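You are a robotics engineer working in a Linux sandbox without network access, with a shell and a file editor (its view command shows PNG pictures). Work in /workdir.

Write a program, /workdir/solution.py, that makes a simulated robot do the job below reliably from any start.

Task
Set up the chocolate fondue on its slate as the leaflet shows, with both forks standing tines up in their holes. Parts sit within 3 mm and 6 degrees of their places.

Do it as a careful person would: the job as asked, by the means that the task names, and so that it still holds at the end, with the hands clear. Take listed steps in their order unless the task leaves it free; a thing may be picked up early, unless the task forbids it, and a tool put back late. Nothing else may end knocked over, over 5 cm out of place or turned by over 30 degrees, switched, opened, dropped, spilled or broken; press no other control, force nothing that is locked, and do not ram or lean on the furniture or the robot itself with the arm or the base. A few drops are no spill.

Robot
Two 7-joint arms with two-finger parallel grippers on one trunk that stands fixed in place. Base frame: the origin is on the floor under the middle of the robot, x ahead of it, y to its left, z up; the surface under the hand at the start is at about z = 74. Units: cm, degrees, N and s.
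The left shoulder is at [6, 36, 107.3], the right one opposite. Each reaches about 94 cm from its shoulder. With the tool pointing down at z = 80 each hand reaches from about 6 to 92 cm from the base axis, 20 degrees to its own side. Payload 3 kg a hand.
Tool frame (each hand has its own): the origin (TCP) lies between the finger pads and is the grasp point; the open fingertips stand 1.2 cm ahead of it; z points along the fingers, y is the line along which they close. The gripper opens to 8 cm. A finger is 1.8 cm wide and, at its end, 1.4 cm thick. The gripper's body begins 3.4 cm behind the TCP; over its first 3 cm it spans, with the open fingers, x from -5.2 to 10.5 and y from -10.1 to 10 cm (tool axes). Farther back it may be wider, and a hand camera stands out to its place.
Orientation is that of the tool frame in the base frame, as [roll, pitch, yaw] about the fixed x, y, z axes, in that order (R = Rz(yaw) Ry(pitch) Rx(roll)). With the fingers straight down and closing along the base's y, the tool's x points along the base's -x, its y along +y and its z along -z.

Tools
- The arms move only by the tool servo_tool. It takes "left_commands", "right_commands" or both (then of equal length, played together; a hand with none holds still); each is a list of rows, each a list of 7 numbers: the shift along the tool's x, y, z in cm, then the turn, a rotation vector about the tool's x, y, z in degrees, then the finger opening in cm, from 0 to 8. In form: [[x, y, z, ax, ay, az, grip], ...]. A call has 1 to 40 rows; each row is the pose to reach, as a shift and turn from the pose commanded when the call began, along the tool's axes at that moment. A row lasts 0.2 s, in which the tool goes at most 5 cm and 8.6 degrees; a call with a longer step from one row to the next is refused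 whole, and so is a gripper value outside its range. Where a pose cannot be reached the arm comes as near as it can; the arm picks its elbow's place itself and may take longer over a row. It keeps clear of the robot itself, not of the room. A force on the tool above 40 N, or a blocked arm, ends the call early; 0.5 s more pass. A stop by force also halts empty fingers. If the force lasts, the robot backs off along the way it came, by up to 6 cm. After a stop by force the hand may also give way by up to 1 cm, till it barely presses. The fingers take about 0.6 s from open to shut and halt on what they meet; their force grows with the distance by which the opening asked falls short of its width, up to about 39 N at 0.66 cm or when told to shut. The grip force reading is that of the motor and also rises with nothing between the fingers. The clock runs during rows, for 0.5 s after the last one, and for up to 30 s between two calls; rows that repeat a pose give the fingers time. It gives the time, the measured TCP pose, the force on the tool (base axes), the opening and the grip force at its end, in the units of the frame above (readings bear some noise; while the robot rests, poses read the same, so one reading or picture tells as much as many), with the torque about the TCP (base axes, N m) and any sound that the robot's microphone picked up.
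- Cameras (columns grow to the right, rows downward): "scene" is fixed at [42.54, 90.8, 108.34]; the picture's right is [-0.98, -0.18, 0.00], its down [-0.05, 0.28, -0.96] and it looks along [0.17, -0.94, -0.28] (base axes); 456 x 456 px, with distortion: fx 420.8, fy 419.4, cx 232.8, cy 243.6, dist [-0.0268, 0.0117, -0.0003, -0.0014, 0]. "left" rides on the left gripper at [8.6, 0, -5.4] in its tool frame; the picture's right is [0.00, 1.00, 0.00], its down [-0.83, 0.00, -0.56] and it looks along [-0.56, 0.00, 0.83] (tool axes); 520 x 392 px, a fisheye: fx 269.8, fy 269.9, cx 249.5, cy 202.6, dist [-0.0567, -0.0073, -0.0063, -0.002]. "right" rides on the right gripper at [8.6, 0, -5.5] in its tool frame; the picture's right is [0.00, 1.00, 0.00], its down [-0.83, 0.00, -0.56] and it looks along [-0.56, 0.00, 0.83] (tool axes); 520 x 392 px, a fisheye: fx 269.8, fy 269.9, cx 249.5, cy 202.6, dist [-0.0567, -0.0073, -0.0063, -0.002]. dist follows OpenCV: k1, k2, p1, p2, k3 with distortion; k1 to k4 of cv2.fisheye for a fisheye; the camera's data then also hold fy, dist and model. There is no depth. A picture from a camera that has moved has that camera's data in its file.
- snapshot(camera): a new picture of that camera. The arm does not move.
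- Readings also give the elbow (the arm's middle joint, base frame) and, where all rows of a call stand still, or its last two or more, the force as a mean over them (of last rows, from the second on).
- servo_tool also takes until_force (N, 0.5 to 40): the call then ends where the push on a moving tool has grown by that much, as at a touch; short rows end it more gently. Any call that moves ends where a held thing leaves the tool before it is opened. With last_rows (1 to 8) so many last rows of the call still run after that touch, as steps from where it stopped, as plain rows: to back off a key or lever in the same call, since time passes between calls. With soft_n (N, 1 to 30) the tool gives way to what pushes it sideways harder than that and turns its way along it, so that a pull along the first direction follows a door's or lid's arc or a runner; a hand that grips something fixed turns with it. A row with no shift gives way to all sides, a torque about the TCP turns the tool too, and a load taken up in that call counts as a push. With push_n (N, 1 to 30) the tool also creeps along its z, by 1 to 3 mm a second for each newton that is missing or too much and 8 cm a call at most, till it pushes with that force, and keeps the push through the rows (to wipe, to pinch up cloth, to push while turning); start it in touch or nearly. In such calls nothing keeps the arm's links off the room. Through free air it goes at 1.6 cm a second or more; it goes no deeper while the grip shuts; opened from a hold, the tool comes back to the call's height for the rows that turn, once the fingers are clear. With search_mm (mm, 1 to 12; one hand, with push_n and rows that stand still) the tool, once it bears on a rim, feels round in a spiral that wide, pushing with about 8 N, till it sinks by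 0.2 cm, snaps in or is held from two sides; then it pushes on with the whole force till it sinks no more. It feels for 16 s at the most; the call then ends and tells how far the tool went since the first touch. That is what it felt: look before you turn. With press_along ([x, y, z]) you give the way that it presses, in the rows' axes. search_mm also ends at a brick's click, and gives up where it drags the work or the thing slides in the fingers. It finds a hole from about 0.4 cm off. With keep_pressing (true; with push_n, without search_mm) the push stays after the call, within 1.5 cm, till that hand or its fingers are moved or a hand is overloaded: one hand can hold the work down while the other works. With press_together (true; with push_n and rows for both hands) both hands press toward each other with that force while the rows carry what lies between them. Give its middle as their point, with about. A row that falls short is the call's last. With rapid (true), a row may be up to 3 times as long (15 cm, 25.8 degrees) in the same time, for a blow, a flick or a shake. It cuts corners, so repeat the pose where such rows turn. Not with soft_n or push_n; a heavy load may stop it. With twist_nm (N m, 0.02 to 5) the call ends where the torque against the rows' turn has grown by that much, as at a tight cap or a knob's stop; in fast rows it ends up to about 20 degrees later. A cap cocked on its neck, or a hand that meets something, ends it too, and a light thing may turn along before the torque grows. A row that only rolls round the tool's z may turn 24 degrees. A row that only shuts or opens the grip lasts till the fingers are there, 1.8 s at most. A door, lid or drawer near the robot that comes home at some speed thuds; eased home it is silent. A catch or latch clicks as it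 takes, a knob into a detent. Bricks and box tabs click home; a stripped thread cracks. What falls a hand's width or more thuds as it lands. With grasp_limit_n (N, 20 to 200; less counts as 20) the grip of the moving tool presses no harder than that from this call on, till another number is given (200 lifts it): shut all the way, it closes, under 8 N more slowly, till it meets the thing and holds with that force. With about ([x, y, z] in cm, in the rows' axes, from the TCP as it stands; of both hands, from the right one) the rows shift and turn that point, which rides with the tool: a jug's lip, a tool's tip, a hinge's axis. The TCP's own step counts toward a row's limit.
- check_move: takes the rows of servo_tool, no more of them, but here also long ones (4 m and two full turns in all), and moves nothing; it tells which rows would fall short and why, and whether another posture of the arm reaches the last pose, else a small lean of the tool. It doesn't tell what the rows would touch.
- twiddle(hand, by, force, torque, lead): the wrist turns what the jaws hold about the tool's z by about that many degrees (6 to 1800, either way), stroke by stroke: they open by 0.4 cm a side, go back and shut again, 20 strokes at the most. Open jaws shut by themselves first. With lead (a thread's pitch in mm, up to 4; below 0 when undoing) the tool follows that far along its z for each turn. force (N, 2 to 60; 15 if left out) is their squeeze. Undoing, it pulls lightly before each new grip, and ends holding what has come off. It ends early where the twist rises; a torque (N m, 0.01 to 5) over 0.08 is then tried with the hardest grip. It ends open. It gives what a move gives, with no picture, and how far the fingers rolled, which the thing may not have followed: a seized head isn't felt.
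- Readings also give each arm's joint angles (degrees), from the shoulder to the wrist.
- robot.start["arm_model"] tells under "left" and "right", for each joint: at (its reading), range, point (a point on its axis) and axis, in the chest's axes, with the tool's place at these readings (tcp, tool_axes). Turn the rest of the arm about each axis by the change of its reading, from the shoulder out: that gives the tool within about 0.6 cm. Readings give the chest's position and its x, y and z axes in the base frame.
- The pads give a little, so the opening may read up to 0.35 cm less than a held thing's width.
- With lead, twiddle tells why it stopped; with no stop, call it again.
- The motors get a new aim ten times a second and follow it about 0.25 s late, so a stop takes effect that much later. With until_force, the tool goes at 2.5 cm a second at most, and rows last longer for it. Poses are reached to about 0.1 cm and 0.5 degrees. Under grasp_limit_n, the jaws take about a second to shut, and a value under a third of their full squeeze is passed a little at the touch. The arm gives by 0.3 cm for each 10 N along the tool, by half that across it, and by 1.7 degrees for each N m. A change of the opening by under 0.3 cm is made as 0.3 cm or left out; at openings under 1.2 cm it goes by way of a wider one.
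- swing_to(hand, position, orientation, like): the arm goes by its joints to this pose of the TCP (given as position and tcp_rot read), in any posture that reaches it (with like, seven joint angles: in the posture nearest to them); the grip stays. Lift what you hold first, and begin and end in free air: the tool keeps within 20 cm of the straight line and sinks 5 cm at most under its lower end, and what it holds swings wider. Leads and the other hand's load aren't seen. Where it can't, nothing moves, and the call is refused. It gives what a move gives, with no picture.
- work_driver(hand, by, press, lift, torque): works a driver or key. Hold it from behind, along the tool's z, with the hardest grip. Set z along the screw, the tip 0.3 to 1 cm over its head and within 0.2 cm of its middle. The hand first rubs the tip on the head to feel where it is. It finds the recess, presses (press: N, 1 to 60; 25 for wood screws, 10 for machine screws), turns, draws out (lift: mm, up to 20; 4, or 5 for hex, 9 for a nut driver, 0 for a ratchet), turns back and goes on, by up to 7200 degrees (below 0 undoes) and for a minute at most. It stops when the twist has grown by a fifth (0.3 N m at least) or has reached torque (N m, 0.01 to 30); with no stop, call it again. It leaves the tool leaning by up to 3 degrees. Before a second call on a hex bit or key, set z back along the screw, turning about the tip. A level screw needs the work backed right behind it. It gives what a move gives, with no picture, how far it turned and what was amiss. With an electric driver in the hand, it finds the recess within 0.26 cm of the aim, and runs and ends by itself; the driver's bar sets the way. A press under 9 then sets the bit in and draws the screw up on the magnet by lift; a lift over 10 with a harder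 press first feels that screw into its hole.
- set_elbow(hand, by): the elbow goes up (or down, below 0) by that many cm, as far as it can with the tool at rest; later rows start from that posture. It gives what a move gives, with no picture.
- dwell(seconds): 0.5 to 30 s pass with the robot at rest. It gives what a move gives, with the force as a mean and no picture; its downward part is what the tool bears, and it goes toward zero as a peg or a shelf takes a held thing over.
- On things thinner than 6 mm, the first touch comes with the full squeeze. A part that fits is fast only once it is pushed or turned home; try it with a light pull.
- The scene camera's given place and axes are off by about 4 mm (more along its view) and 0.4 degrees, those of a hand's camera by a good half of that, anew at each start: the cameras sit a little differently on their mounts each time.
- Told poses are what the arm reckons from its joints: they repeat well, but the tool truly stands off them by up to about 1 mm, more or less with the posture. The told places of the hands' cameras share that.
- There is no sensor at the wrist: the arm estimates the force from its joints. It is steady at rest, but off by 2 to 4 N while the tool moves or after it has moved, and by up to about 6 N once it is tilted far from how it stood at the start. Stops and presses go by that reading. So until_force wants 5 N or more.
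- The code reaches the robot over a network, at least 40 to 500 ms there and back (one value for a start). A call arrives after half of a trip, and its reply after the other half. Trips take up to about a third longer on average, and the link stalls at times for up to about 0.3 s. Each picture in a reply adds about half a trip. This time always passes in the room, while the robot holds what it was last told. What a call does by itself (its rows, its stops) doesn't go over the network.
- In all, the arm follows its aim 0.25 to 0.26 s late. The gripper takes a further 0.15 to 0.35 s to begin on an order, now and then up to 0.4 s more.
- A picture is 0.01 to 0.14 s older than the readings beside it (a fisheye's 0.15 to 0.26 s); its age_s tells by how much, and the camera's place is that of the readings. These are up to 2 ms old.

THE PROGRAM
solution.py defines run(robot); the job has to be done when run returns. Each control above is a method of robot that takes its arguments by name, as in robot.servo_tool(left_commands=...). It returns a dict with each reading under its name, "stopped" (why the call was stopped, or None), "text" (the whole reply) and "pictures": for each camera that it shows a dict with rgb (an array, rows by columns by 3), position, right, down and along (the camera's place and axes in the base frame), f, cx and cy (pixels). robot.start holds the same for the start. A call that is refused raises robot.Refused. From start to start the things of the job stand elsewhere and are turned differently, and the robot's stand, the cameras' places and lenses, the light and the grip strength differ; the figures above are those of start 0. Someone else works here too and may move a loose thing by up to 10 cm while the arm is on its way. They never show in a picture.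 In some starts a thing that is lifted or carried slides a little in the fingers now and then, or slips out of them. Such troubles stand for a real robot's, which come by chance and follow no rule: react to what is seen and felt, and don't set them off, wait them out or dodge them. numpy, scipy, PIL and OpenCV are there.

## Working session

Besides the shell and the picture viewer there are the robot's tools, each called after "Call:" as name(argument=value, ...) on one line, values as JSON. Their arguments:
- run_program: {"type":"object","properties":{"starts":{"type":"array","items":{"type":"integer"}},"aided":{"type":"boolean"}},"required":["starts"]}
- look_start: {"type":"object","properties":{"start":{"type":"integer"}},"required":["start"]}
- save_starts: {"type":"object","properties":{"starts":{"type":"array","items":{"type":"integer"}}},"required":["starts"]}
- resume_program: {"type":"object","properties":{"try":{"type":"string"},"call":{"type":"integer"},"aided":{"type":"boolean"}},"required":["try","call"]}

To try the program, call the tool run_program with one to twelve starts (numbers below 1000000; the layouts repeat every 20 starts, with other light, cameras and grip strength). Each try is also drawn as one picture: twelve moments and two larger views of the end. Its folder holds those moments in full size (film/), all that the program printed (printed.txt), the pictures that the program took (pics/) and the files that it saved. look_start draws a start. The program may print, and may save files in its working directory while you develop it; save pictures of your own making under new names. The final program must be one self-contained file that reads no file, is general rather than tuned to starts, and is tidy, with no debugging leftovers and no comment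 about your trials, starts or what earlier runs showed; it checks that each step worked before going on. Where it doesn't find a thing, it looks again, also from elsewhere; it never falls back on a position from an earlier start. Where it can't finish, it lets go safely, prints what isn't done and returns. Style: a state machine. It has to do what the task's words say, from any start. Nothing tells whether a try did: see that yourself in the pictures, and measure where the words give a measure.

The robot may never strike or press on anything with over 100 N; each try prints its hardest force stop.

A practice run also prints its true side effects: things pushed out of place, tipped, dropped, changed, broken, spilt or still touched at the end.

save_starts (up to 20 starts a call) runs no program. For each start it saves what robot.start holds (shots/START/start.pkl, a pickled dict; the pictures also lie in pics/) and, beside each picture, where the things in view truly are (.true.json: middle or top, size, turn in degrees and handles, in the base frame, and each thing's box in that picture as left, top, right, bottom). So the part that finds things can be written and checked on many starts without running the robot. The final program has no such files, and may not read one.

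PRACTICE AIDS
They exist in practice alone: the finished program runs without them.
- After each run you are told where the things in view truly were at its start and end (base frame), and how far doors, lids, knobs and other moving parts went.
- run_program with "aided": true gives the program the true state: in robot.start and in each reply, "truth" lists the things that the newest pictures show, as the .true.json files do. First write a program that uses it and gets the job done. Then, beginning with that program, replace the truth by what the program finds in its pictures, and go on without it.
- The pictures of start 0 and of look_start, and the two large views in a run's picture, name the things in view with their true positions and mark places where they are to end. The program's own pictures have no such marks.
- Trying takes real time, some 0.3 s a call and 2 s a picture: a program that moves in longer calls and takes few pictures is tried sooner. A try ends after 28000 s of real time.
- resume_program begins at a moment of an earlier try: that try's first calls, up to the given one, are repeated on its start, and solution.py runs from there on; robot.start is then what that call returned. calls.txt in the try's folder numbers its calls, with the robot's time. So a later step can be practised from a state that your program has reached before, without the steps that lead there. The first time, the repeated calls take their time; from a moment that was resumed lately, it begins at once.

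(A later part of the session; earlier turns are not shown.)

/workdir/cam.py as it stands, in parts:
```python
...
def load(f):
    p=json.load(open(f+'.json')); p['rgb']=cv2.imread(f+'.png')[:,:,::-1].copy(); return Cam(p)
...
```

Call:
run_program(starts=[175,164,162,163,165,167,168,169,170,172,174,177], aided=true)

```text
start 175: the simulator could not run this start; take another

start 164: the program ran to its end; ended at 291 s after 140 calls; force stops 0; side effects: none; picture: runs/017_start164/film.png
truly, at the start (base frame, cm): fondue slate middle [72.2, -1.1, 75.0], turned -7.0 degrees; warmer leg middle [57.3, -16.3, 79.6], turned -88.0 degrees; warmer leg middle [57.5, -21.9, 79.6], turned -88.0 degrees; warmer leg middle [51.9, -19.3, 79.6], turned -88.0 degrees; fondue fork middle [62.8, -16.0, 83.3], turned -88.0 degrees; fondue fork middle [63.0, -21.6, 83.3], turned -88.0 degrees; warmer candle middle [55.6, -2.5, 74.9], turned 71.0 degrees; warmer ring middle [53.7, 26.2, 74.5], turned -52.0 degrees; fondue pot middle [72.3, 18.0, 76.9], turned 171.0 degrees; grooved post middle [71.0, -38.4, 82.1], turned 180.0 degrees; grooved post middle [66.0, -42.4, 82.1], turned 90.0 degrees; fork holder middle [57.4, -19.1, 75.3], turned -88.0 degrees; grooved post middle [76.0, -42.4, 82.1], turned 90.0 degrees; grooved post middle [81.0, -38.4, 82.1], turned 90.0 degrees; post holder middle [73.5, -40.4, 75.2], turned -90.0 degrees; lamp roof middle [83.5, -27.2, 77.3], turned -92.0 degrees
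truly, at the end (base frame, cm): fondue slate middle [72.2, -1.1, 75.0], turned -7.0 degrees; warmer leg middle [64.2, -0.2, 79.0], turned -3.0 degrees; warmer leg middle [70.5, -4.9, 79.0], turned -98.0 degrees; warmer leg middle [71.5, 3.0, 79.0], turned 23.0 degrees; fondue fork middle [62.8, -16.0, 83.3], turned -88.0 degrees; fondue fork middle [63.0, -21.6, 83.3], turned -88.0 degrees; warmer candle middle [68.7, -0.8, 76.3], turned 49.0 degrees; warmer ring middle [53.7, 26.2, 74.5], turned -52.0 degrees; fondue pot middle [72.3, 18.0, 76.9], turned 171.0 degrees; grooved post middle [66.0, -42.4, 82.1], turned 90.0 degrees; fork holder middle [57.4, -19.0, 75.3], turned -88.0 degrees; grooved post middle [71.0, -38.4, 82.1], turned 180.0 degrees; chimney cap middle [63.3, -51.8, 75.0], turned -90.0 degrees; grooved post middle [76.0, -42.4, 82.1], turned 90.0 degrees
Not done: ring, pot, fork 1, fork 2 (dev stop).

start 162: the program ran to its end; ended at 391 s after 141 calls; force stops 0; side effects: none; picture: runs/017_start162/film.png
truly, at the start (base frame, cm): fondue slate middle [65.0, 0.8, 75.0], turned -79.0 degrees; warmer leg middle [63.7, -17.6, 79.6], turned -106.0 degrees; warmer leg middle [62.2, -23.0, 79.6], turned -106.0 degrees; warmer leg middle [57.7, -18.8, 79.6], turned -106.0 degrees; fondue fork middle [69.0, -19.2, 83.3], turned -106.0 degrees; fondue fork middle [67.4, -24.5, 83.3], turned -106.0 degrees; warmer candle middle [50.7, -8.4, 74.9], turned 14.0 degrees; warmer ring middle [50.7, 24.4, 74.5], turned -112.0 degrees; fondue pot middle [70.3, 21.9, 76.9], turned -175.0 degrees; grooved post middle [66.0, -42.4, 82.1], turned 90.0 degrees; grooved post middle [71.0, -38.4, 82.1], turned 180.0 degrees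; fork holder middle [62.9, -20.3, 75.3], turned -106.0 degrees; grooved post middle [76.0, -42.4, 82.1], turned 90.0 degrees; chimney cap middle [63.3, -51.8, 75.0], turned -90.0 degrees; post holder middle [73.5, -40.4, 75.2], turned -90.0 degrees; grooved post middle [81.0, -38.4, 82.1], turned 90.0 degrees
truly, at the end (base frame, cm): fondue slate middle [65.0, 0.8, 75.0], turned -79.0 degrees; warmer leg middle [71.5, -14.1, 74.7], turned 151.0 degrees; warmer leg middle [63.5, 8.7, 79.0], turned -53.0 degrees; warmer leg middle [68.7, 2.7, 79.0], turned -34.0 degrees; fondue fork middle [69.0, -19.3, 83.3], turned -106.0 degrees; fondue fork middle [67.5, -24.6, 83.3], turned -106.0 degrees; warmer candle middle [64.3, 4.2, 76.3], turned 25.0 degrees; warmer ring middle [50.7, 24.4, 74.5], turned -112.0 degrees; fondue pot middle [70.3, 21.9, 76.9], turned -175.0 degrees; grooved post middle [66.0, -42.4, 82.1], turned 90.0 degrees; grooved post middle [71.0, -38.4, 82.1], turned 180.0 degrees; fork holder middle [63.0, -20.4, 75.3], turned -106.0 degrees; chimney cap middle [63.3, -51.8, 75.0], turned -90.0 degrees; grooved post middle [76.0, -42.4, 82.1], turned 90.0 degrees
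Not done: leg 3, ring, pot, fork 1, fork 2 (no hand can get at the leg).

start 163: the simulator could not run this start; take another

start 165: the simulator could not run this start; take another

start 167: the simulator could not run this start; take another

start 168: the program ran to its end; ended at 364 s after 136 calls; force stops 0; side effects: none; picture: runs/017_start168/film.png
truly, at the start (base frame, cm): fondue slate middle [74.0, 5.0, 75.0], turned -158.0 degrees; warmer leg middle [60.5, -12.5, 79.6], turned -113.0 degrees; warmer leg middle [58.4, -17.7, 79.6], turned -113.0 degrees; warmer leg middle [54.4, -13.0, 79.6], turned -113.0 degrees; fondue fork middle [65.6, -14.7, 83.3], turned -113.0 degrees; fondue fork middle [63.4, -19.8, 83.3], turned -113.0 degrees; warmer candle middle [82.6, 22.1, 74.9], turned 119.0 degrees; warmer ring middle [50.9, 11.6, 74.5], turned 158.0 degrees; fondue pot middle [65.5, 29.3, 76.9], turned -76.0 degrees; fork holder middle [59.4, -15.1, 75.3], turned -113.0 degrees; grooved post middle [71.0, -37.4, 82.1], turned 90.0 degrees; grooved post middle [76.0, -33.4, 82.1], turned 180.0 degrees; grooved post middle [81.0, -37.4, 82.1], turned 90.0 degrees; chimney cap middle [68.3, -46.8, 75.0], turned -90.0 degrees; post holder middle [78.5, -35.4, 75.2], turned -90.0 degrees; grooved post middle [86.0, -33.4, 82.1], turned 90.0 degrees
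truly, at the end (base frame, cm): fondue slate middle [74.0, 5.0, 75.0], turned -158.0 degrees; warmer leg middle [60.4, -5.6, 74.7], turned -172.0 degrees; warmer leg middle [58.4, -17.7, 79.6], turned -113.0 degrees; warmer leg middle [65.9, -11.8, 74.7], turned -121.0 degrees; fondue fork middle [65.6, -14.7, 83.3], turned -113.0 degrees; fondue fork middle [63.4, -19.8, 83.3], turned -113.0 degrees; warmer candle middle [77.3, 6.4, 76.3], turned 66.0 degrees; warmer ring middle [50.9, 11.6, 74.5], turned 158.0 degrees; fondue pot middle [65.5, 29.3, 76.9], turned -76.0 degrees; grooved post middle [71.0, -37.4, 82.1], turned 90.0 degrees; fork holder middle [59.4, -15.1, 75.3], turned -113.0 degrees; grooved post middle [76.0, -33.4, 82.1], turned 180.0 degrees; chimney cap middle [68.3, -46.8, 75.0], turned -90.0 degrees
Not done: leg 1, leg 2, leg 3, ring, pot, fork 1, fork 2 (the leg isn't where it was).

start 169: the program ran to its end; ended at 568 s after 215 calls; force stops 0; side effects: none; picture: runs/017_start169/film.png
truly, at the start (base frame, cm): fondue slate middle [62.9, 2.3, 75.0], turned -92.0 degrees; warmer leg middle [62.6, -13.8, 79.6], turned -86.0 degrees; warmer leg middle [63.0, -19.4, 79.6], turned -86.0 degrees; warmer leg middle [57.3, -17.0, 79.6], turned -86.0 degrees; fondue fork middle [68.1, -13.5, 83.3], turned -86.0 degrees; fondue fork middle [68.5, -19.0, 83.3], turned -86.0 degrees; warmer candle middle [75.9, 9.3, 74.9], turned 48.0 degrees; warmer ring middle [50.5, 22.8, 74.5], turned 138.0 degrees; fondue pot middle [70.8, 25.1, 76.9], turned 136.0 degrees; fork holder middle [62.8, -16.6, 75.3], turned -86.0 degrees; grooved post middle [71.0, -38.4, 82.1], turned 180.0 degrees; grooved post middle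 [66.0, -42.4, 82.1], turned 90.0 degrees; grooved post middle [76.0, -42.4, 82.1], turned 90.0 degrees; grooved post middle [81.0, -38.4, 82.1], turned 90.0 degrees; post holder middle [73.5, -40.4, 75.2], turned -90.0 degrees; lamp roof middle [83.5, -27.2, 77.3], turned -92.0 degrees
truly, at the end (base frame, cm): fondue slate middle [62.9, 2.3, 75.0], turned -92.0 degrees; warmer leg middle [63.2, 10.4, 79.0], turned 24.0 degrees; warmer leg middle [58.9, 3.6, 79.0], turned -119.0 degrees; warmer leg middle [66.9, 3.3, 79.0], turned -47.0 degrees; fondue fork middle [68.1, -13.5, 83.3], turned -86.0 degrees; fondue fork middle [68.5, -19.0, 83.3], turned -86.0 degrees; warmer candle middle [63.0, 5.8, 76.3], turned 15.0 degrees; warmer ring middle [50.5, 22.8, 74.5], turned 138.0 degrees; fondue pot middle [70.8, 25.1, 76.9], turned 136.0 degrees; grooved post middle [66.0, -42.4, 82.1], turned 90.0 degrees; grooved post middle [71.0, -38.4, 82.1], turned 180.0 degrees; chimney cap middle [63.3, -51.8, 75.0], turned -90.0 degrees; fork holder middle [62.8, -16.6, 75.3], turned -86.0 degrees; grooved post middle [76.0, -42.4, 82.1], turned 90.0 degrees
Not done: ring, pot, fork 1, fork 2 (dev stop).

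start 170: the program ran to its end; ended at 377 s after 183 calls; force stops 0; side effects: none; picture: runs/017_start170/film.png
truly, at the start (base frame, cm): fondue slate middle [71.9, 1.0, 75.0], turned 179.0 degrees; warmer leg middle [75.8, -11.4, 79.6], turned -86.0 degrees; warmer leg middle [76.1, -17.0, 79.6], turned -86.0 degrees; warmer leg middle [70.5, -14.5, 79.6], turned -86.0 degrees; fondue fork middle [81.3, -11.0, 83.3], turned -86.0 degrees; fondue fork middle [81.6, -16.6, 83.3], turned -86.0 degrees; warmer candle middle [54.3, 0.9, 74.9], turned -166.0 degrees; warmer ring middle [54.0, 18.3, 74.5], turned 99.0 degrees; fondue pot middle [72.6, 16.7, 76.9], turned -93.0 degrees; grooved post middle [76.0, -43.4, 82.1], turned 180.0 degrees; grooved post middle [71.0, -47.4, 82.1], turned 90.0 degrees; fork holder middle [76.0, -14.2, 75.3], turned -86.0 degrees; grooved post middle [81.0, -47.4, 82.1], turned 90.0 degrees; grooved post middle [86.0, -43.4, 82.1], turned 90.0 degrees; lamp roof middle [88.5, -32.2, 77.3], turned -92.0 degrees; post holder middle [78.5, -45.4, 75.2], turned -90.0 degrees
truly, at the end (base frame, cm): fondue slate middle [71.9, 1.0, 75.0], turned 179.0 degrees; warmer leg middle [73.2, 5.0, 79.0], turned -64.0 degrees; warmer leg middle [80.0, 0.9, 79.0], turned -136.0 degrees; warmer leg middle [73.0, -3.0, 79.0], turned -16.0 degrees; fondue fork middle [81.3, -11.0, 83.3], turned -86.0 degrees; fondue fork middle [81.6, -16.6, 83.3], turned -86.0 degrees; warmer candle middle [75.5, 1.0, 76.3], turned 103.0 degrees; warmer ring middle [54.0, 18.3, 74.5], turned 99.0 degrees; fondue pot middle [72.6, 16.7, 76.9], turned -93.0 degrees; grooved post middle [71.0, -47.4, 82.1], turned 90.0 degrees
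Not done: ring, pot, fork 1, fork 2 (dev stop).

start 172: the program ran to its end; ended at 204 s after 103 calls; force stops 0; side effects: none; picture: runs/017_start172/film.png
truly, at the start (base frame, cm): fondue slate middle [73.4, 14.0, 75.0], turned 175.0 degrees; warmer leg middle [61.2, -8.1, 79.6], turned -101.0 degrees; warmer leg middle [60.1, -13.6, 79.6], turned -101.0 degrees; warmer leg middle [55.3, -9.8, 79.6], turned -101.0 degrees; fondue fork middle [66.6, -9.1, 83.3], turned -101.0 degrees; fondue fork middle [65.5, -14.6, 83.3], turned -101.0 degrees; warmer candle middle [57.1, -0.2, 74.9], turned 55.0 degrees; warmer ring middle [53.0, 25.1, 74.5], turned -86.0 degrees; fondue pot middle [73.4, 35.1, 76.9], turned 121.0 degrees; grooved post middle [76.0, -28.4, 82.1], turned 180.0 degrees; grooved post middle [71.0, -32.4, 82.1], turned 90.0 degrees; fork holder middle [60.7, -10.8, 75.3], turned -101.0 degrees; grooved post middle [81.0, -32.4, 82.1], turned 90.0 degrees; grooved post middle [86.0, -28.4, 82.1], turned 90.0 degrees; post holder middle [78.5, -30.4, 75.2], turned -90.0 degrees; lamp roof middle [88.5, -17.2, 77.3], turned -92.0 degrees
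truly, at the end (base frame, cm): fondue slate middle [73.4, 14.0, 75.0], turned 175.0 degrees; warmer leg middle [81.4, 13.3, 79.0], turned -65.0 degrees; warmer leg middle [74.9, 17.9, 79.0], turned -171.0 degrees; warmer leg middle [74.2, 10.0, 79.0], turned -126.0 degrees; fondue fork middle [66.6, -9.1, 83.3], turned -101.0 degrees; fondue fork middle [65.5, -14.6, 83.3], turned -101.0 degrees; warmer candle middle [76.8, 13.7, 76.3], turned 94.0 degrees; warmer ring middle [53.0, 25.1, 74.5], turned -86.0 degrees; fondue pot middle [73.4, 35.1, 76.9], turned 121.0 degrees; grooved post middle [71.0, -32.4, 82.1], turned 90.0 degrees; chimney cap middle [68.3, -41.8, 75.0], turned -90.0 degrees; grooved post middle [76.0, -28.4, 82.1], turned 180.0 degrees
Not done: ring, pot, fork 1, fork 2 (dev stop).

start 174: the program ran to its end; ended at 568 s after 194 calls; force stops 0; side effects: none; picture: runs/017_start174/film.png
truly, at the start (base frame, cm): fondue slate middle [63.2, -4.9, 75.0], turned 162.0 degrees; warmer leg middle [66.3, -20.3, 79.6], turned -79.0 degrees; warmer leg middle [67.4, -25.8, 79.6], turned -79.0 degrees; warmer leg middle [61.4, -24.1, 79.6], turned -79.0 degrees; fondue fork middle [71.7, -19.3, 83.3], turned -79.0 degrees; fondue fork middle [72.8, -24.8, 83.3], turned -79.0 degrees; warmer candle middle [49.3, -25.3, 74.9], turned 134.0 degrees; warmer ring middle [49.5, 19.2, 74.5], turned 96.0 degrees; fondue pot middle [70.7, 14.7, 76.9], turned -100.0 degrees; fork holder middle [66.8, -23.1, 75.3], turned -79.0 degrees; grooved post middle [71.0, -48.4, 82.1], turned 180.0 degrees; grooved post middle [66.0, -52.4, 82.1], turned 90.0 degrees; grooved post middle [76.0, -52.4, 82.1], turned 90.0 degrees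; grooved post middle [81.0, -48.4, 82.1], turned 90.0 degrees; post holder middle [73.5, -50.4, 75.2], turned -90.0 degrees; lamp roof middle [83.5, -37.2, 77.3], turned -92.0 degrees
truly, at the end (base frame, cm): fondue slate middle [63.2, -4.9, 75.0], turned 162.0 degrees; warmer leg middle [63.1, -9.0, 79.0], turned 57.0 degrees; warmer leg middle [70.9, -7.4, 79.0], turned -131.0 degrees; warmer leg middle [48.6, 10.2, 74.7], turned -47.0 degrees; fondue fork middle [71.8, -19.3, 83.3], turned -79.0 degrees; fondue fork middle [72.9, -24.8, 83.3], turned -79.0 degrees; warmer candle middle [66.6, -5.9, 76.3], turned 176.0 degrees; warmer ring middle [49.5, 19.2, 74.5], turned 96.0 degrees; fondue pot middle [70.7, 14.7, 76.9], turned -100.0 degrees; grooved post middle [66.0, -52.4, 82.1], turned 90.0 degrees; grooved post middle [71.0, -48.4, 82.1], turned 180.0 degrees; fork holder middle [66.9, -23.1, 75.3], turned -79.0 degrees
Not done: leg 3, ring, pot, fork 1, fork 2 (no hand can get at the leg).

start 177: the simulator could not run this start; take another
```

```bash
cd /workdir && ls -la runs | grep 017; for s in 175 163; do ls -la runs/017_start$s 2>/dev/null; done; free -m; df -h /workdir /tmp | cat; python an.py 017
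```

```text
drwxr-xr-x  4 agent agent 4096 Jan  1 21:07 017_start162
drwxr-xr-x  4 agent agent 4096 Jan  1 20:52 017_start163
drwxr-xr-x  4 agent agent 4096 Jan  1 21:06 017_start164
drwxr-xr-x  4 agent agent 4096 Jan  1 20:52 017_start165
drwxr-xr-x  4 agent agent 4096 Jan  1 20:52 017_start167
drwxr-xr-x  4 agent agent 4096 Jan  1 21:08 017_start168
drwxr-xr-x  4 agent agent 4096 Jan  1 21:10 017_start169
drwxr-xr-x  4 agent agent 4096 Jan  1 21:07 017_start170
drwxr-xr-x  4 agent agent 4096 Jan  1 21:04 017_start172
drwxr-xr-x  4 agent agent 4096 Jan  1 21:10 017_start174
drwxr-xr-x  4 agent agent 4096 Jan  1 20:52 017_start175
drwxr-xr-x  4 agent agent 4096 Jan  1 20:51 017_start177
total 104
drwxr-xr-x  4 agent agent  4096 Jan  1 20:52 .
drwxr-xr-x 91 agent agent  4096 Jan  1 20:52 ..
drwxr-xr-x  2 agent agent  4096 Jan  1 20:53 .link
drwxr-xr-x  2 agent agent  4096 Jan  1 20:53 pics
-rw-r--r--  1 agent agent     0 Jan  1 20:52 printed.txt
-rw-r--r--  1 agent agent 89834 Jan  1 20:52 solution.py
total 104
drwxr-xr-x  4 agent agent  4096 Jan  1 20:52 .
drwxr-xr-x 91 agent agent  4096 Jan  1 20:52 ..
drwxr-xr-x  2 agent agent  4096 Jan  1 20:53 .link
drwxr-xr-x  2 agent agent  4096 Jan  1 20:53 pics
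-rw-r--r--  1 agent agent     0 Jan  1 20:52 printed.txt
-rw-r--r--  1 agent agent 89834 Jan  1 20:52 solution.py
               total        used        free      shared  buff/cache   available
Mem:            3984         349        3520          13         338        3635
Swap:              0           0           0
Filesystem      Size  Used Avail Use% Mounted on
/dev/vda        252G  6.4G   75G   8% /
/dev/vda        252G  6.4G   75G   8% /
== runs/017_start162 44 pics; lowers 4
    carry leg 2 t178.0 | DROP leg 5 27 [ 63.62 -12.22  79.64]
    carry leg 2 t178.0 | SETBACK forced drop
    search leg 2 t190.0 | LOCATE leg 3 0.87 191 [ 73.28 -10.68  74.62] [-0.49 -0.87  0.02]
    search leg 2 t190.0 | truth [([71.4, -14.1, 74.7], 151.0, 90), ([62.1, -23.0, 79.6], -106.0, 0), ([68.7, 2.7, 79.0], -34.0, 0)]
    carry leg 2 t258.1 | DROP leg 2 27 [ 62.2  -23.1   84.63]
    carry leg 2 t258.1 | SETBACK forced drop
    search leg 2 t270.5 | LOCATE leg 3 0.94 192 [ 62.15 -23.07  75.73] [0. 0. 1.]
    search leg 2 t270.5 | truth [([71.5, -14.1, 74.7], 151.0, 90), ([62.2, -23.1, 79.6], -108.0, 0), ([68.7, 2.7, 79.0], -34.0, 0)]
    insert leg 2 t364.6 | lower True [0.03 0.11 1.18] -> [0.04 0.06 0.89] [-0.1, 0.1, -0.6]
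    choose leg 2 t384.1 | TROUBLE no hand can get at the leg
    park leg 2 t384.1 | Not done: leg 3, ring, pot, fork 1, fork 2 (no hand can get at the leg).Traceback (most recent call last):
  File "/workdir/an.py", line 6, in <module>
    L=pickle.load(open(d+'/log.pkl','rb')); txt=open(d+'/dev.txt').read().split('\n')
                  ~~~~^^^^^^^^^^^^^^^^^^^
FileNotFoundError: [Errno 2] No such file or directory: 'runs/017_start163/log.pkl'
```

```bash
cd /workdir && python - <<'P'
import re
s=open('an.py').read()
s=s.replace("    L=pickle.load(open(d+'/log.pkl','rb')); txt","    import os\n    if not os.path.exists(d+'/log.pkl'): continue\n    L=pickle.load(open(d+'/log.pkl','rb')); txt")
open('an.py','w').write(s)
P
python an.py 017 | cut -c1-200
```

```text
== runs/017_start162 44 pics; lowers 4
    carry leg 2 t178.0 | DROP leg 5 27 [ 63.62 -12.22  79.64]
    carry leg 2 t178.0 | SETBACK forced drop
    search leg 2 t190.0 | LOCATE leg 3 0.87 191 [ 73.28 -10.68  74.62] [-0.49 -0.87  0.02]
    search leg 2 t190.0 | truth [([71.4, -14.1, 74.7], 151.0, 90), ([62.1, -23.0, 79.6], -106.0, 0), ([68.7, 2.7, 79.0], -34.0, 0)]
    carry leg 2 t258.1 | DROP leg 2 27 [ 62.2  -23.1   84.63]
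    carry leg 2 t258.1 | SETBACK forced drop
    search leg 2 t270.5 | LOCATE leg 3 0.94 192 [ 62.15 -23.07  75.73] [0. 0. 1.]
    search leg 2 t270.5 | truth [([71.5, -14.1, 74.7], 151.0, 90), ([62.2, -23.1, 79.6], -108.0, 0), ([68.7, 2.7, 79.0], -34.0, 0)]
    insert leg 2 t364.6 | lower True [0.03 0.11 1.18] -> [0.04 0.06 0.89] [-0.1, 0.1, -0.6]
    choose leg 2 t384.1 | TROUBLE no hand can get at the leg
    park leg 2 t384.1 | Not done: leg 3, ring, pot, fork 1, fork 2 (no hand can get at the leg).
== runs/017_start164 43 pics; lowers 5
    insert leg 1 t124.3 | lower True [0.03 0.   1.15] -> [-0.    0.    0.78] [-0.3, 0.7, 1.1]
    carry leg 2 t161.4 | DROP leg 25 31 [63.49 -0.35 78.21]
    carry leg 2 t161.4 | SETBACK forced drop
    search leg 2 t175.6 | LOCATE leg 3 0.72 197 [59.58 -0.85 74.1 ] [0. 0. 1.]
    search leg 2 t175.6 | truth [([59.6, -0.8, 77.9], 21.0, 0), ([57.5, -21.8, 79.6], -88.0, 0), ([71.5, 3.0, 79.0], 23.0, 0)]
    park leg 3 t284.8 | Not done: ring, pot, fork 1, fork 2 (dev stop).
== runs/017_start168 35 pics; lowers 2
    carry leg 1 t104.4 | DROP leg 13 23 [73.25  0.81 79.66]
    carry leg 1 t104.4 | SETBACK forced drop
    search leg 1 t116.2 | LOCATE leg 3 0.74 185 [ 69.18 -13.78  74.79] [-0.85  0.52  0.01]
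    search leg 1 t116.2 | truth [([60.5, -12.5, 79.6], -113.0, 0), ([58.4, -17.7, 79.6], -113.0, 0), ([65.9, -11.8, 74.7], -121.0, 90)]
    carry leg 1 t157.5 | DROP leg 2 21 [59.98 -4.76 78.24]
    carry leg 1 t157.5 | SETBACK forced drop
    search leg 1 t169.4 | LOCATE leg 3 0.82 215 [60.6  -9.29 74.75] [-0.13  0.99 -0.01]
    search leg 1 t169.4 | truth [([60.1, -5.5, 74.7], -172.0, 90), ([58.4, -17.7, 79.6], -113.0, 0), ([65.9, -11.8, 74.7], -121.0, 90)]
    sight leg 3 t183.9 | SETBACK no clear way
    sight leg 3 t215.9 | SETBACK no clear way
    sight leg 3 t215.9 | SETBACK no clear way
    sight leg 3 t215.9 | SETBACK no clear way
    carry slot t281.2 | SETBACK the arm falls short of its aim
    carry slot t300.5 | SETBACK the arm falls short of its aim
    carry slot t307.9 | SETBACK the arm falls short of its aim
    carry slot t315.3 | SETBACK the arm falls short of its aim
    carry slot t322.8 | SETBACK the arm falls short of its aim
    carry slot t330.2 | SETBACK the arm falls short of its aim
    put_back slot t334.5 | lower True [ 2.73 -6.74  0.93] -> [ 2.72 -6.71 -0.94] [1.6, 1.1, 0.6]
    check slot t357.2 | TROUBLE the leg isn't where it was
    park slot t357.2 | Not done: leg 1, leg 2, leg 3, ring, pot, fork 1, fork 2 (the leg isn't where it was).
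== runs/017_start169 64 pics; lowers 8
    carry leg 1 t107.7 | DROP leg 3 24 [ 57.05 -15.73  78.95]
    carry leg 1 t107.7 | SETBACK forced drop
    search leg 1 t117.4 | LOCATE leg 3 0.78 192 [ 57.14 -16.83  75.83] [ 0.01 -0.    1.  ]
    search leg 1 t117.4 | truth [([62.6, -13.8, 79.6], -86.0, 0), ([63.0, -19.4, 79.6], -86.0, 0), ([57.3, -16.9, 79.6], -91.0, 0)]
    carry leg 2 t223.7 | DROP leg 20 36 [62.85  4.49 84.21]
    carry leg 2 t223.7 | SETBACK forced drop
    search leg 2 t240.0 | LOCATE leg 3 0.56 201 [62.92  1.81 75.97] [-0. -0.  1.]
    search leg 2 t240.0 | truth [([63.0, 1.7, 79.9], -14.0, 0), ([63.0, -19.4, 79.6], -86.0, 0), ([66.9, 3.3, 79.0], -47.0, 0)]
    search leg 2 t240.0 | LOCATE leg 4 0.77 261 [62.89  1.81 75.86] [-0.   -0.01  1.  ]
    search leg 2 t240.0 | truth [([63.0, 1.7, 79.9], -14.0, 0), ([63.0, -19.4, 79.6], -86.0, 0), ([66.9, 3.3, 79.0], -47.0, 0)]
    carry leg 3 t410.4 | DROP leg 9 21 [49.26 -7.54 78.25]
    carry leg 3 t410.4 | SETBACK forced drop
    search leg 3 t425.0 | LOCATE leg 3 0.74 218 [47.21 -9.99 74.67] [-0.83  0.55  0.02]
    search leg 3 t425.0 | truth [([63.2, 10.4, 79.0], 24.0, 0), ([44.0, -8.0, 74.7], -124.0, 90), ([66.9, 3.3, 79.0], -47.0, 0)]
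    feel leg 3 t512.7 | lower True [ 1.05 -0.42  3.39] -> [ 1.01 -0.44  1.02] [0.8, 2.3, -1.8]
    feel leg 3 t512.7 | slid -0.1
    insert leg 3 t522.0 | lower True [-0.15  0.03  1.13] -> [-0.16  0.04  0.92] [3.4, 3.4, -3.3]
    insert leg 3 t522.0 | lower True [-0.16  0.04  0.92] -> [-0.13  0.05  0.91] [3.0, 3.4, -3.1]
    feel leg 3 t535.8 | lower True [ 0.97 -0.5   2.09] -> [ 0.92 -0.52  0.94] [2.3, 3.0, -3.2]
    feel leg 3 t535.8 | slid -0.1
    park leg 3 t558.5 | Not done: ring, pot, fork 1, fork 2 (dev stop).
    [18] lift leg true offset in tool [-0.19 -0.04  2.44] tilt 0 w 1.26
== runs/017_start170 54 pics; lowers 11
    carry leg 2 t144.6 | DROP leg 30 35 [80.05  0.83 78.17]
    carry leg 2 t144.6 | SETBACK forced drop
    search leg 2 t159.8 | LOCATE leg 3 0.66 212 [79.43  8.81 76.58] [ 0.09 -1.    0.03]
    search leg 2 t159.8 | truth [([79.7, 5.0, 76.7], 5.0, 90), ([76.1, -17.0, 79.6], -86.0, 0), ([73.0, -3.0, 79.0], -16.0, 0)]
    feel leg 3 t225.1 | lower True [ 1.03 -0.19  3.1 ] -> [ 0.98 -0.18  0.56] [0.7, 0.0, 0.7]
    feel leg 3 t225.1 | slid -0.33
    insert leg 3 t241.6 | lower True [-0.02  0.02  1.14] -> [-0.03  0.02  0.88] [1.8, 1.2, 1.5]
    insert leg 3 t241.6 | lower True [-0.03  0.02  0.88] -> [-0.02  0.04  0.87] [1.4, 1.3, 0.7]
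    feel leg 3 t252.7 | lower True [ 1.03 -0.27  1.98] -> [ 0.96 -0.27  0.91] [2.2, 0.5, 1.9]
    feel leg 3 t252.7 | slid -0.33
    insert leg 3 t270.1 | lower True [-0.   -0.01  1.11] -> [-0.01 -0.03  0.89] [1.7, 1.1, 0.3]
    insert leg 3 t270.1 | lower True [-0.01 -0.03  0.89] -> [-0.08  0.07  0.88] [1.9, 1.6, 0.7]
    feel leg 3 t279.9 | lower True [ 1.01 -0.23  1.89] -> [ 0.95 -0.29  0.84] [1.7, -0.3, 0.8]
    feel leg 3 t279.9 | slid -0.34
    park leg 2 t369.6 | Not done: ring, pot, fork 1, fork 2 (dev stop).
    [33] lift leg true offset in tool [ 0.38  0.05 -0.13] tilt 90 w 1.3
== runs/017_start172 36 pics; lowers 4
    park leg 3 t198.2 | Not done: ring, pot, fork 1, fork 2 (dev stop).
    [12] align candle true offset in tool [-0.05 -0.07  0.33] tilt 1 w 3.69
== runs/017_start174 60 pics; lowers 5
    carry leg 1 t118.8 | DROP leg 15 21 [63.11 -9.04 78.62]
    carry leg 1 t118.8 | SETBACK forced drop
    search leg 1 t132.1 | LOCATE leg 3 0.0 0 [63.1  -9.04 78.61] [ 0. -0.  1.]
    search leg 1 t132.1 | truth [([66.3, -20.3, 79.6], -79.0, 0), ([67.4, -25.8, 79.6], -79.0, 0), ([48.6, 10.2, 74.7], -47.0, 90)]
    search leg 1 t132.1 | LOCATE leg 4 0.78 218 [51.5  12.9  74.38] [-0.73 -0.68  0.01]
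    search leg 1 t132.1 | truth [([66.3, -20.3, 79.6], -79.0, 0), ([67.4, -25.8, 79.6], -79.0, 0), ([48.6, 10.2, 74.7], -47.0, 90)]
    carry leg 1 t232.3 | DROP leg 11 19 [ 59.04 -13.29  78.14]
    carry leg 1 t232.3 | SETBACK forced drop
    search leg 1 t247.6 | LOCATE leg 3 0.54 225 [ 61.65 -12.56  74.69] [-0.79 -0.61  0.03]
    search leg 1 t247.6 | truth [([66.3, -20.3, 79.6], -79.0, 0), ([58.6, -14.8, 74.7], -52.0, 90), ([48.6, 10.2, 74.7], -47.0, 90)]
    search leg 1 t247.6 | LOCATE leg 4 0.77 247 [ 61.72 -12.56  74.36] [-0.8  -0.59  0.03]
    search leg 1 t247.6 | truth [([66.3, -20.3, 79.6], -79.0, 0), ([58.6, -14.8, 74.7], -52.0, 90), ([48.6, 10.2, 74.7], -47.0, 90)]
    carry slot t459.9 | STOP stopped in row 38 (right hand): the arm was blocked (forearm on something outside); the commanded pose is
    carry slot t459.9 | SETBACK stopped in row 38 (right hand): the arm was blocked (forearm on something outside); the commanded pose
    carry slot t473.2 | STOP stopped in row 4 (right hand): the arm was blocked; the commanded pose is now the measured one
    carry slot t473.2 | SETBACK stopped in row 4 (right hand): the arm was blocked; the commanded pose is now the measured one
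    feel slot t480.7 | lower True [0.83 0.6  2.97] -> [0.91 0.56 0.76] [0.0, -0.9, -1.0]
    feel slot t480.7 | slid -0.15
    check slot t502.6 | TROUBLE the leg doesn't sit as it should
    choose leg 2 t561.5 | TROUBLE no hand can get at the leg
    park leg 2 t561.5 | Not done: leg 3, ring, pot, fork 1, fork 2 (no hand can get at the leg).
```

View /workdir/runs/017_start162/film.png

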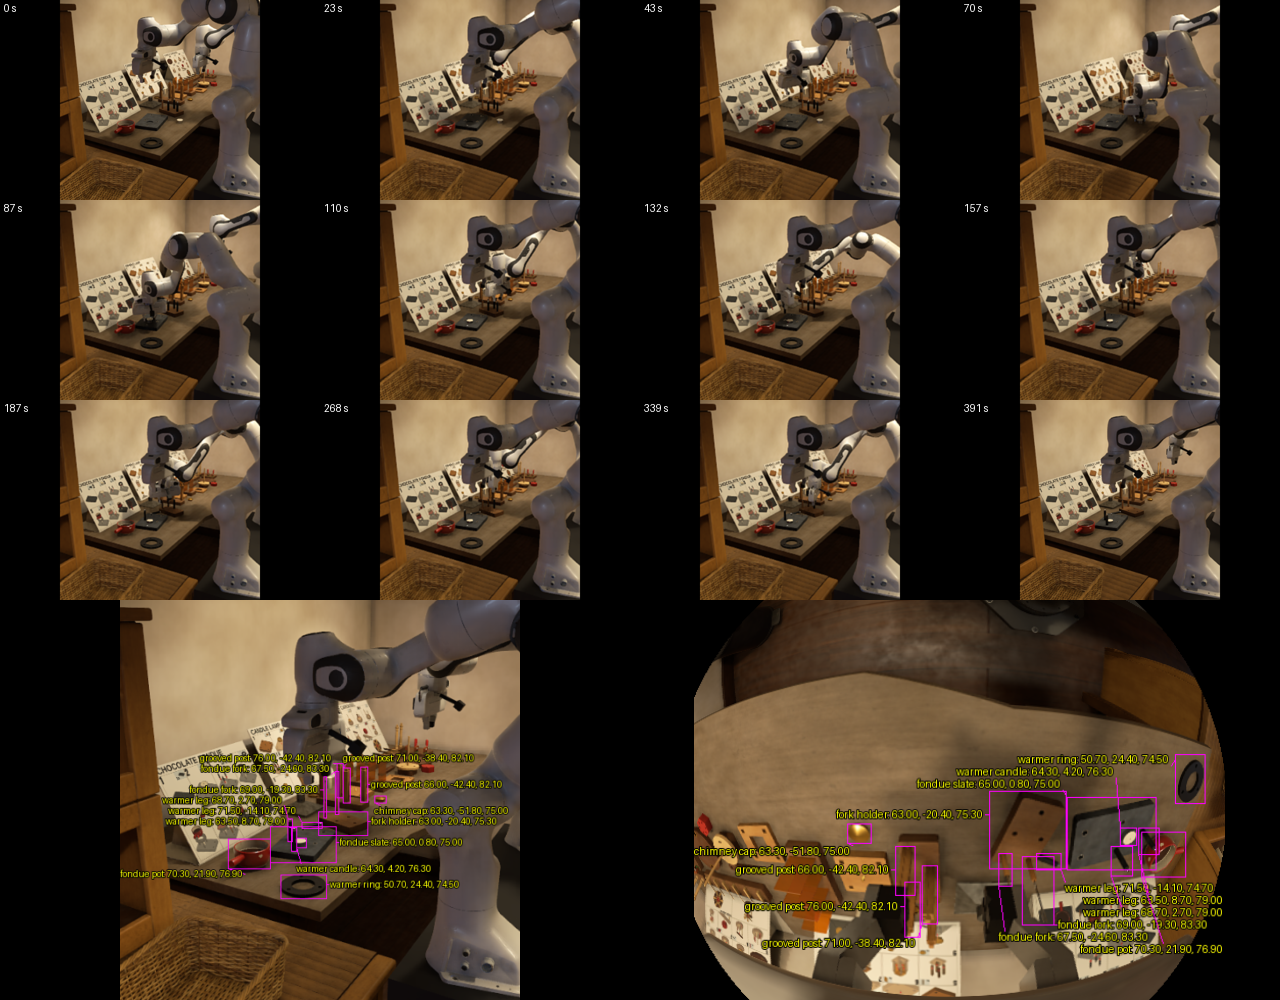

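```bash
cd /workdir && cat why.py dv.py; grep -n "plan\|SETBACK\|STOP" runs/017_start168/dev.txt | cut -c1-260 | sed -n 1,40p;  grep -n "plan\|SETBACK\|STOP" runs/017_start174/dev.txt | cut -c1-300
```

```text
exec(open('dv.py').read()); exec(open('src/f_job.py').read())
import sys
def world(e,kind,pos,axis):
    W=[(k,p) for k,p,_ in e['world'] if p is not None]
    z=unit(np.array(axis)); x=unit(UP-z[2]*z); P=frame(pos,np.c_[x,np.cross(z,x),z])
    return W,P
for a in sys.argv[1:]:
    r,s=map(int,a.split(':')); L=LD((r,s)); e=L[-1]
    W=[(k,p) for k,p,_ in e['world'] if p is not None]
    import re
    txt=open(f'runs/{r:03d}_start{s}/dev.txt').read()
    ly=[(k,p) for k,p in W if k in RODS and lies(p)]
    if ly: kind,P=ly[0]; W=[w for w in W if w[1] is not P]
    else:
        m=re.findall(r'LOCATE (\w+) \d+ [\d.]+ \d+ \[([^\]]*)\] \[([^\]]*)\]',txt)[-1]; kind=m[0]
        W,P=world(e,kind,np.array(m[1].split(),float),np.array(m[2].split(),float))
    obs=np.vstack([e['clutter']]+[body(*w) for w in W]); slate=Thing('slate',None,W[0][1]); holder=Thing('holder',None,W[1][1])
    print('==',a,kind,P[:3,3],P[:3,2],'slate',slate.pose[:2,3],round(yaw_of(slate.pose)))
    for end in ([I,END_OVER_END] if kind=='leg' else [I]):
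      for hand in SIDE:
        G=list(lying_grasps(kind)); ok=[g for g in G if np.isfinite(effort(hand,P@end@g.pose,kind,g.jaws,obs))]
        reach=sum(Posture.of(hand,P@end@g.pose).strain()<1 for g in G); cl=sum(clearance(hand,P@end@g.pose,g.jaws,obs)>.25 for g in G)
        anyg=0
        for z in np.arange(.8,(7.1 if kind=='leg' else 13),.8):
            for lean in range(-40,41,10):
                for yaw in (0,180):
                    T=frame(carry(P,(0,0,z))+UP*(fingertip_depth(lean)-.5),tool_pose((0,0,0),np.degrees(np.arctan2(P[1,2],P[0,2]))+yaw,lean)[:3,:3])
                    anyg+=np.isfinite(burden(hand,T,2.2,obs))
        print(hand,'picks',len(ok),'of',len(G),'reachable',reach,'clear',cl,'any top grasp',anyg)
import json,pickle,time,os
for f in ['a_base','b_arm','c_plan','d_view','e_find','dev_truth']:
    if os.path.exists(f'src/{f}.py'): exec(open(f'src/{f}.py').read())
np.set_printoptions(precision=2,suppress=True,linewidth=200)
I=np.eye(4)
def V(e,mount=I): return View(e['pic'],e['pose'],e['width'],mount)
def TW(e): t=e['truth']; return true_world(t['things'] if isinstance(t,dict) else t)
def overlay(view,pieces,pose,others=(),size=360,label=''):
    rows=view.visible_edges(pieces,pose,others)
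    rows=rows[rows[:,9]>0]
    if len(rows)==0: return np.zeros((size,size,3),np.uint8)
    px,n=view.normals(rows,pose); f,_,d=view.match(rows,pose,2.)
    c=(px.max(0)+px.min(0))/2; sc=size/(np.ptp(px,axis=0).max()+24)
    M=np.array([[-sc,0,size/2+sc*c[0]],[0,-sc,size/2+sc*c[1]]])
    im=cv2.warpAffine((255*(view.rgb/255)**.6).astype(np.uint8),M,(size,size),flags=cv2.INTER_CUBIC)[:,:,::-1].copy()
    for p,q,dd,lo in zip(px,f,d,rows[:,10]):
        a=tuple(((M@[*p,1])*16).astype(int).tolist()); ok=dd>.5 and np.linalg.norm(p-q)<.9*lo
        cv2.circle(im,a,20,(0,255,0) if ok else (0,0,255),-1,cv2.LINE_AA,4)
    cv2.putText(im,label,(3,14),0,.45,(255,255,0),1); return im
def sheet(ims,cols,f='tmp/a.png'):
    ims=list(ims)
    while len(ims)%cols: ims.append(np.zeros_like(ims[0]))
    cv2.imwrite(f,np.vstack([np.hstack(ims[r:r+cols]) for r in range(0,len(ims),cols)]))
def pv(P): 
    return np.r_[P[:3,3],Rotation.from_matrix(P[:3,:3]).as_rotvec(degrees=True)]

def LD(r):
    import glob
    return pickle.load(open(glob.glob(f'runs/{r[0]:03d}_start{r[1]}')[0]+'/log.pkl','rb'))
def OT(e): return [(a,p) for i,(a,p,_) in enumerate(e['world']) if i!=e['part'] and p is not None]
def crop(v,P,pts,size=(220,560),margin=8,g=.6):
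    px=v.project(carry(P,pts)); c=(px.max(0)+px.min(0))/2; sc=min(np.array(size)/(np.ptp(px,axis=0)+margin))
    M=np.array([[-sc,0,size[0]/2+sc*c[0]],[0,-sc,size[1]/2+sc*c[1]]])
    return cv2.warpAffine((255*(v.rgb/255)**g).astype(np.uint8),M,size,flags=cv2.INTER_CUBIC)[:,:,::-1].copy(),M
def dots(im,M,px,col=(0,255,0)):
    for p in px: cv2.circle(im,tuple(((M@[*p,1])*16).astype(int).tolist()),16,col,-1,cv2.LINE_AA,4)
15:    plan candle left [82.36 21.96 74.  ] [15.02  8.    0.  ] [-37.6   8.    0. ] 0.4
41:    plan leg 1 left [ 54.17 -13.45  75.7 ] [-37.65   8.     0.  ] [-37.64   8.     0.  ] 1.5
53:    SETBACK forced drop
69:    plan leg 1 left [ 60.51 -12.49  75.7 ] [-67.7   8.    0. ] [-37.64   8.     0.  ] 1.5
81:    SETBACK forced drop
107:    plan leg 3 left [60.6  -9.29 74.67] [-82.24   8.     0.  ] [142.36 -82.     0.  ] 2.0
109:    SETBACK no clear way
112:    plan leg 3 left [60.6  -9.29 74.67] [-82.24   8.     0.  ] [142.36 -82.     0.  ] 4.5
114:    SETBACK no clear way
117:    plan leg 3 left [60.6  -9.29 74.67] [-82.24   8.     0.  ] [142.36 -82.     0.  ] 7.0
119:    SETBACK no clear way
122:    plan leg 3 left [60.6  -9.29 74.67] [-82.24   8.     0.  ] [142.36 -82.     0.  ] 9.5
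124:    SETBACK no clear way
127:    plan slot right [60.6  -9.29 74.67] [ 97.76 -32.    -0.  ] [52.34 58.    0.  ] 6.5
140:    SETBACK the arm falls short of its aim
143:    SETBACK the arm falls short of its aim
146:    SETBACK the arm falls short of its aim
149:    SETBACK the arm falls short of its aim
152:    SETBACK the arm falls short of its aim
155:    SETBACK the arm falls short of its aim
15:    plan candle right [ 49.2  -25.64  74.  ] [ 15.02 -15.     0.  ] [ 56.87 -15.     0.  ] 1.9
41:    plan leg 1 right [ 61.35 -24.19  75.7 ] [10.65  0.    0.  ] [41.89  0.    0.  ] 0.4
53:    SETBACK forced drop
85:    plan leg 1 right [ 67.36 -25.88  75.7 ] [55.76  8.    0.  ] [86.89  8.    0.  ] 2.5
97:    SETBACK forced drop
137:    plan leg 1 right [ 66.31 -20.34  75.7 ] [-34.1   8.    0. ] [101.89   8.     0.  ] 2.5
166:    plan slot right [ 55.45 -17.19  74.67] [-143.51    8.      0.  ] [145.76 -82.     0.  ] 8.6
179:    STOP stopped in row 38 (right hand): the arm was blocked (forearm on something outside); the commanded pose is now the measured one
180:    SETBACK stopped in row 38 (right hand): the arm was blocked (forearm on something outside); the commanded pose is now the measured one
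183:    STOP stopped in row 4 (right hand): the arm was blocked; the commanded pose is now the measured one
184:    SETBACK stopped in row 4 (right hand): the arm was blocked; the commanded pose is now the measured one
206:    plan leg 2 right [ 61.45 -24.18  75.7 ] [40.94 -8.    0.  ] [41.91 -8.    0.  ] 0.3
```

```bash
cd /workdir && python why.py 17:162 17:174; sed -n 104,175p runs/017_start168/dev.txt | cut -c1-200; sed -n 160,205p runs/017_start174/dev.txt | cut -c1-200
```

```text
== 17:162 leg [ 73.28 -10.68  74.67] [-0.49 -0.87  0.  ] slate [64.98  0.74] -79
left picks 0 of 42 reachable 0 clear 0 any top grasp 0
right picks 0 of 42 reachable 42 clear 0 any top grasp 0
left picks 0 of 42 reachable 0 clear 10 any top grasp 0
right picks 0 of 42 reachable 8 clear 10 any top grasp 0
== 17:174 leg [51.5  12.9  74.38] [-0.73 -0.68  0.01] slate [63.22 -4.89] 162
left picks 0 of 42 reachable 20 clear 0 any top grasp 0
right picks 0 of 42 reachable 14 clear 0 any top grasp 0
left picks 0 of 42 reachable 42 clear 0 any top grasp 0
right picks 0 of 42 reachable 30 clear 0 any top grasp 0
      truth [([60.1, -5.5, 74.7], -172.0, 90), ([58.4, -17.7, 79.6], -113.0, 0), ([65.9, -11.8, 74.7], -121.0, 90)]
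    cpu 20.6
choose leg 1 t183.9
    plan leg 3 left [60.6  -9.29 74.67] [-82.24   8.     0.  ] [142.36 -82.     0.  ] 2.0
sight leg 3 t183.9
    SETBACK no clear way
recover leg 3 t183.9
choose leg 3 t215.9
    plan leg 3 left [60.6  -9.29 74.67] [-82.24   8.     0.  ] [142.36 -82.     0.  ] 4.5
sight leg 3 t215.9
    SETBACK no clear way
recover leg 3 t215.9
choose leg 3 t215.9
    plan leg 3 left [60.6  -9.29 74.67] [-82.24   8.     0.  ] [142.36 -82.     0.  ] 7.0
sight leg 3 t215.9
    SETBACK no clear way
recover leg 3 t215.9
choose leg 3 t215.9
    plan leg 3 left [60.6  -9.29 74.67] [-82.24   8.     0.  ] [142.36 -82.     0.  ] 9.5
sight leg 3 t215.9
    SETBACK no clear way
recover leg 3 t215.9
choose leg 3 t215.9
    plan slot right [60.6  -9.29 74.67] [ 97.76 -32.    -0.  ] [52.34 58.    0.  ] 6.5
sight slot t249.4
    [29] measure_base holder s0.86/208 [ 0.08 -0.02  0.05  0.07 -0.03  0.31]
approach slot t255.6
    [30] relocate leg* s0.59/64 [-0.23 -0.14  0.    0.    0.   -0.73]
    [31] relocate leg* s0.63/59 [0.22 0.06 0.   0.   0.   1.14]
    [32] relocate leg* s0.62/57 [ 0.01 -0.    0.    0.    0.    0.11]
grasp slot t274.8
    width 1.27
lift slot t279.0
    [33] measure_hold leg s0.74/46 [-0.01  0.08  0.04 -0.19 -0.93 -0.  ]
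    [33] measure_hold leg* s0.79/46 [-0.01  0.08  0.04 -0.2  -0.97 -0.  ]
carry slot t281.2
    SETBACK the arm falls short of its aim
recover slot t297.2
carry slot t300.5
    SETBACK the arm falls short of its aim
recover slot t304.6
carry slot t307.9
    SETBACK the arm falls short of its aim
recover slot t312.1
carry slot t315.3
    SETBACK the arm falls short of its aim
recover slot t319.6
carry slot t322.8
    SETBACK the arm falls short of its aim
recover slot t327.0
carry slot t330.2
    SETBACK the arm falls short of its aim
put_back slot t334.5
    lower True [ 2.73 -6.74  0.93] -> [ 2.72 -6.71 -0.94] [1.6, 1.1, 0.6]
release slot t353.2
check slot t357.2
    [34] measure_base holder s0.96/105 [-0.   -0.    0.02 -0.01 -0.    0.08]
    [34] check leg s0.39/58 [ 0.02 -0.09 -0.09 -0.31  0.27  0.  ]
    TROUBLE the leg isn't where it was
    truth [] [ 54.29 -13.06  75.7 ]
give_up slot t357.2
park slot t357.2
Not done: leg 1, leg 2, leg 3, ring, pot, fork 1, fork 2 (the leg isn't where it was).
release leg 1 t412.9
check leg 1 t417.3
    [44] measure_base slate s0.94/160 [-0.03  0.01 -0.02  0.01  0.01  0.06]
    [44] check leg s0.77/62 [ 0.02  0.03 -0.01  0.08 -0.11 -0.  ]
    truth [([63.1, -9.0, 79.0], 57.0, 0, [75.1, 82.9])] [63.07 -9.05 75.1 ]
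choose leg 1 t417.3
    plan slot right [ 55.45 -17.19  74.67] [-143.51    8.      0.  ] [145.76 -82.     0.  ] 8.6
sight slot t417.3
    [45] measure_base holder s0.89/152 [-0.04  0.05 -0.02  0.    0.01  0.08]
approach slot t427.6
    [46] relocate leg* s0.83/76 [ 0.02 -0.06  0.    0.    0.    1.41]
    [47] relocate leg* s0.88/64 [-0.09 -0.03  0.    0.    0.   -0.12]
    [48] relocate leg* s0.87/44 [ 0.01 -0.01  0.    0.    0.   -0.05]
grasp slot t449.7
    width 1.29
lift slot t457.6
    [49] measure_hold leg s0.86/52 [-0.02 -0.02  0.02 -0.34  0.18  0.  ]
    [49] measure_hold leg* s0.82/52 [ 0.   -0.02  0.06 -0.35  0.31  0.  ]
carry slot t459.9
    STOP stopped in row 38 (right hand): the arm was blocked (forearm on something outside); the commanded pose is now the measured one
    SETBACK stopped in row 38 (right hand): the arm was blocked (forearm on something outside); the commanded pose is now the measured one
recover slot t469.6
carry slot t473.2
    STOP stopped in row 4 (right hand): the arm was blocked; the commanded pose is now the measured one
    SETBACK stopped in row 4 (right hand): the arm was blocked; the commanded pose is now the measured one
recover slot t474.9
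carry slot t478.5
align slot t480.7
    [50] measure_hold leg s0.74/51 [ 0.    0.03  0.01 -0.21  0.17  0.  ]
    [50] measure_hold leg* s0.75/51 [ 0.02  0.03  0.05 -0.22  0.31 -0.  ]
    [50] measure_base holder s0.84/141 [ 0.   -0.01 -0.02  0.    0.   -0.  ]
feel slot t480.7
    lower True [0.83 0.6  2.97] -> [0.91 0.56 0.76] [0.0, -0.9, -1.0]
    slid -0.15
align slot t490.4
    [51] measure_hold leg s0.67/50 [ 0.07  0.06 -0.01 -0.31 -0.21 -0.  ]
    [51] measure_base holder s0.96/152 [-0.01 -0.01 -0.01  0.01  0.01 -0.04]
insert slot t490.4
    lower True [-0.02 -0.02  1.15] -> [-0.04 -0.01  0.  ] [0.1, -0.3, -1.1]
release slot t498.2
check slot t502.6
    [52] measure_base holder s0.93/140 [ 0.04  0.03 -0.02  0.01  0.    0.14]
    [52] check leg s0.83/60 [-0.01  0.   -0.   -0.12 -0.26  0.  ]
    TROUBLE the leg doesn't sit as it should
    truth [([61.5, -24.2, 79.6], -133.0, 0, [75.7, 83.5])] [ 61.45 -24.18  75.7 ]
choose slot t502.6
```

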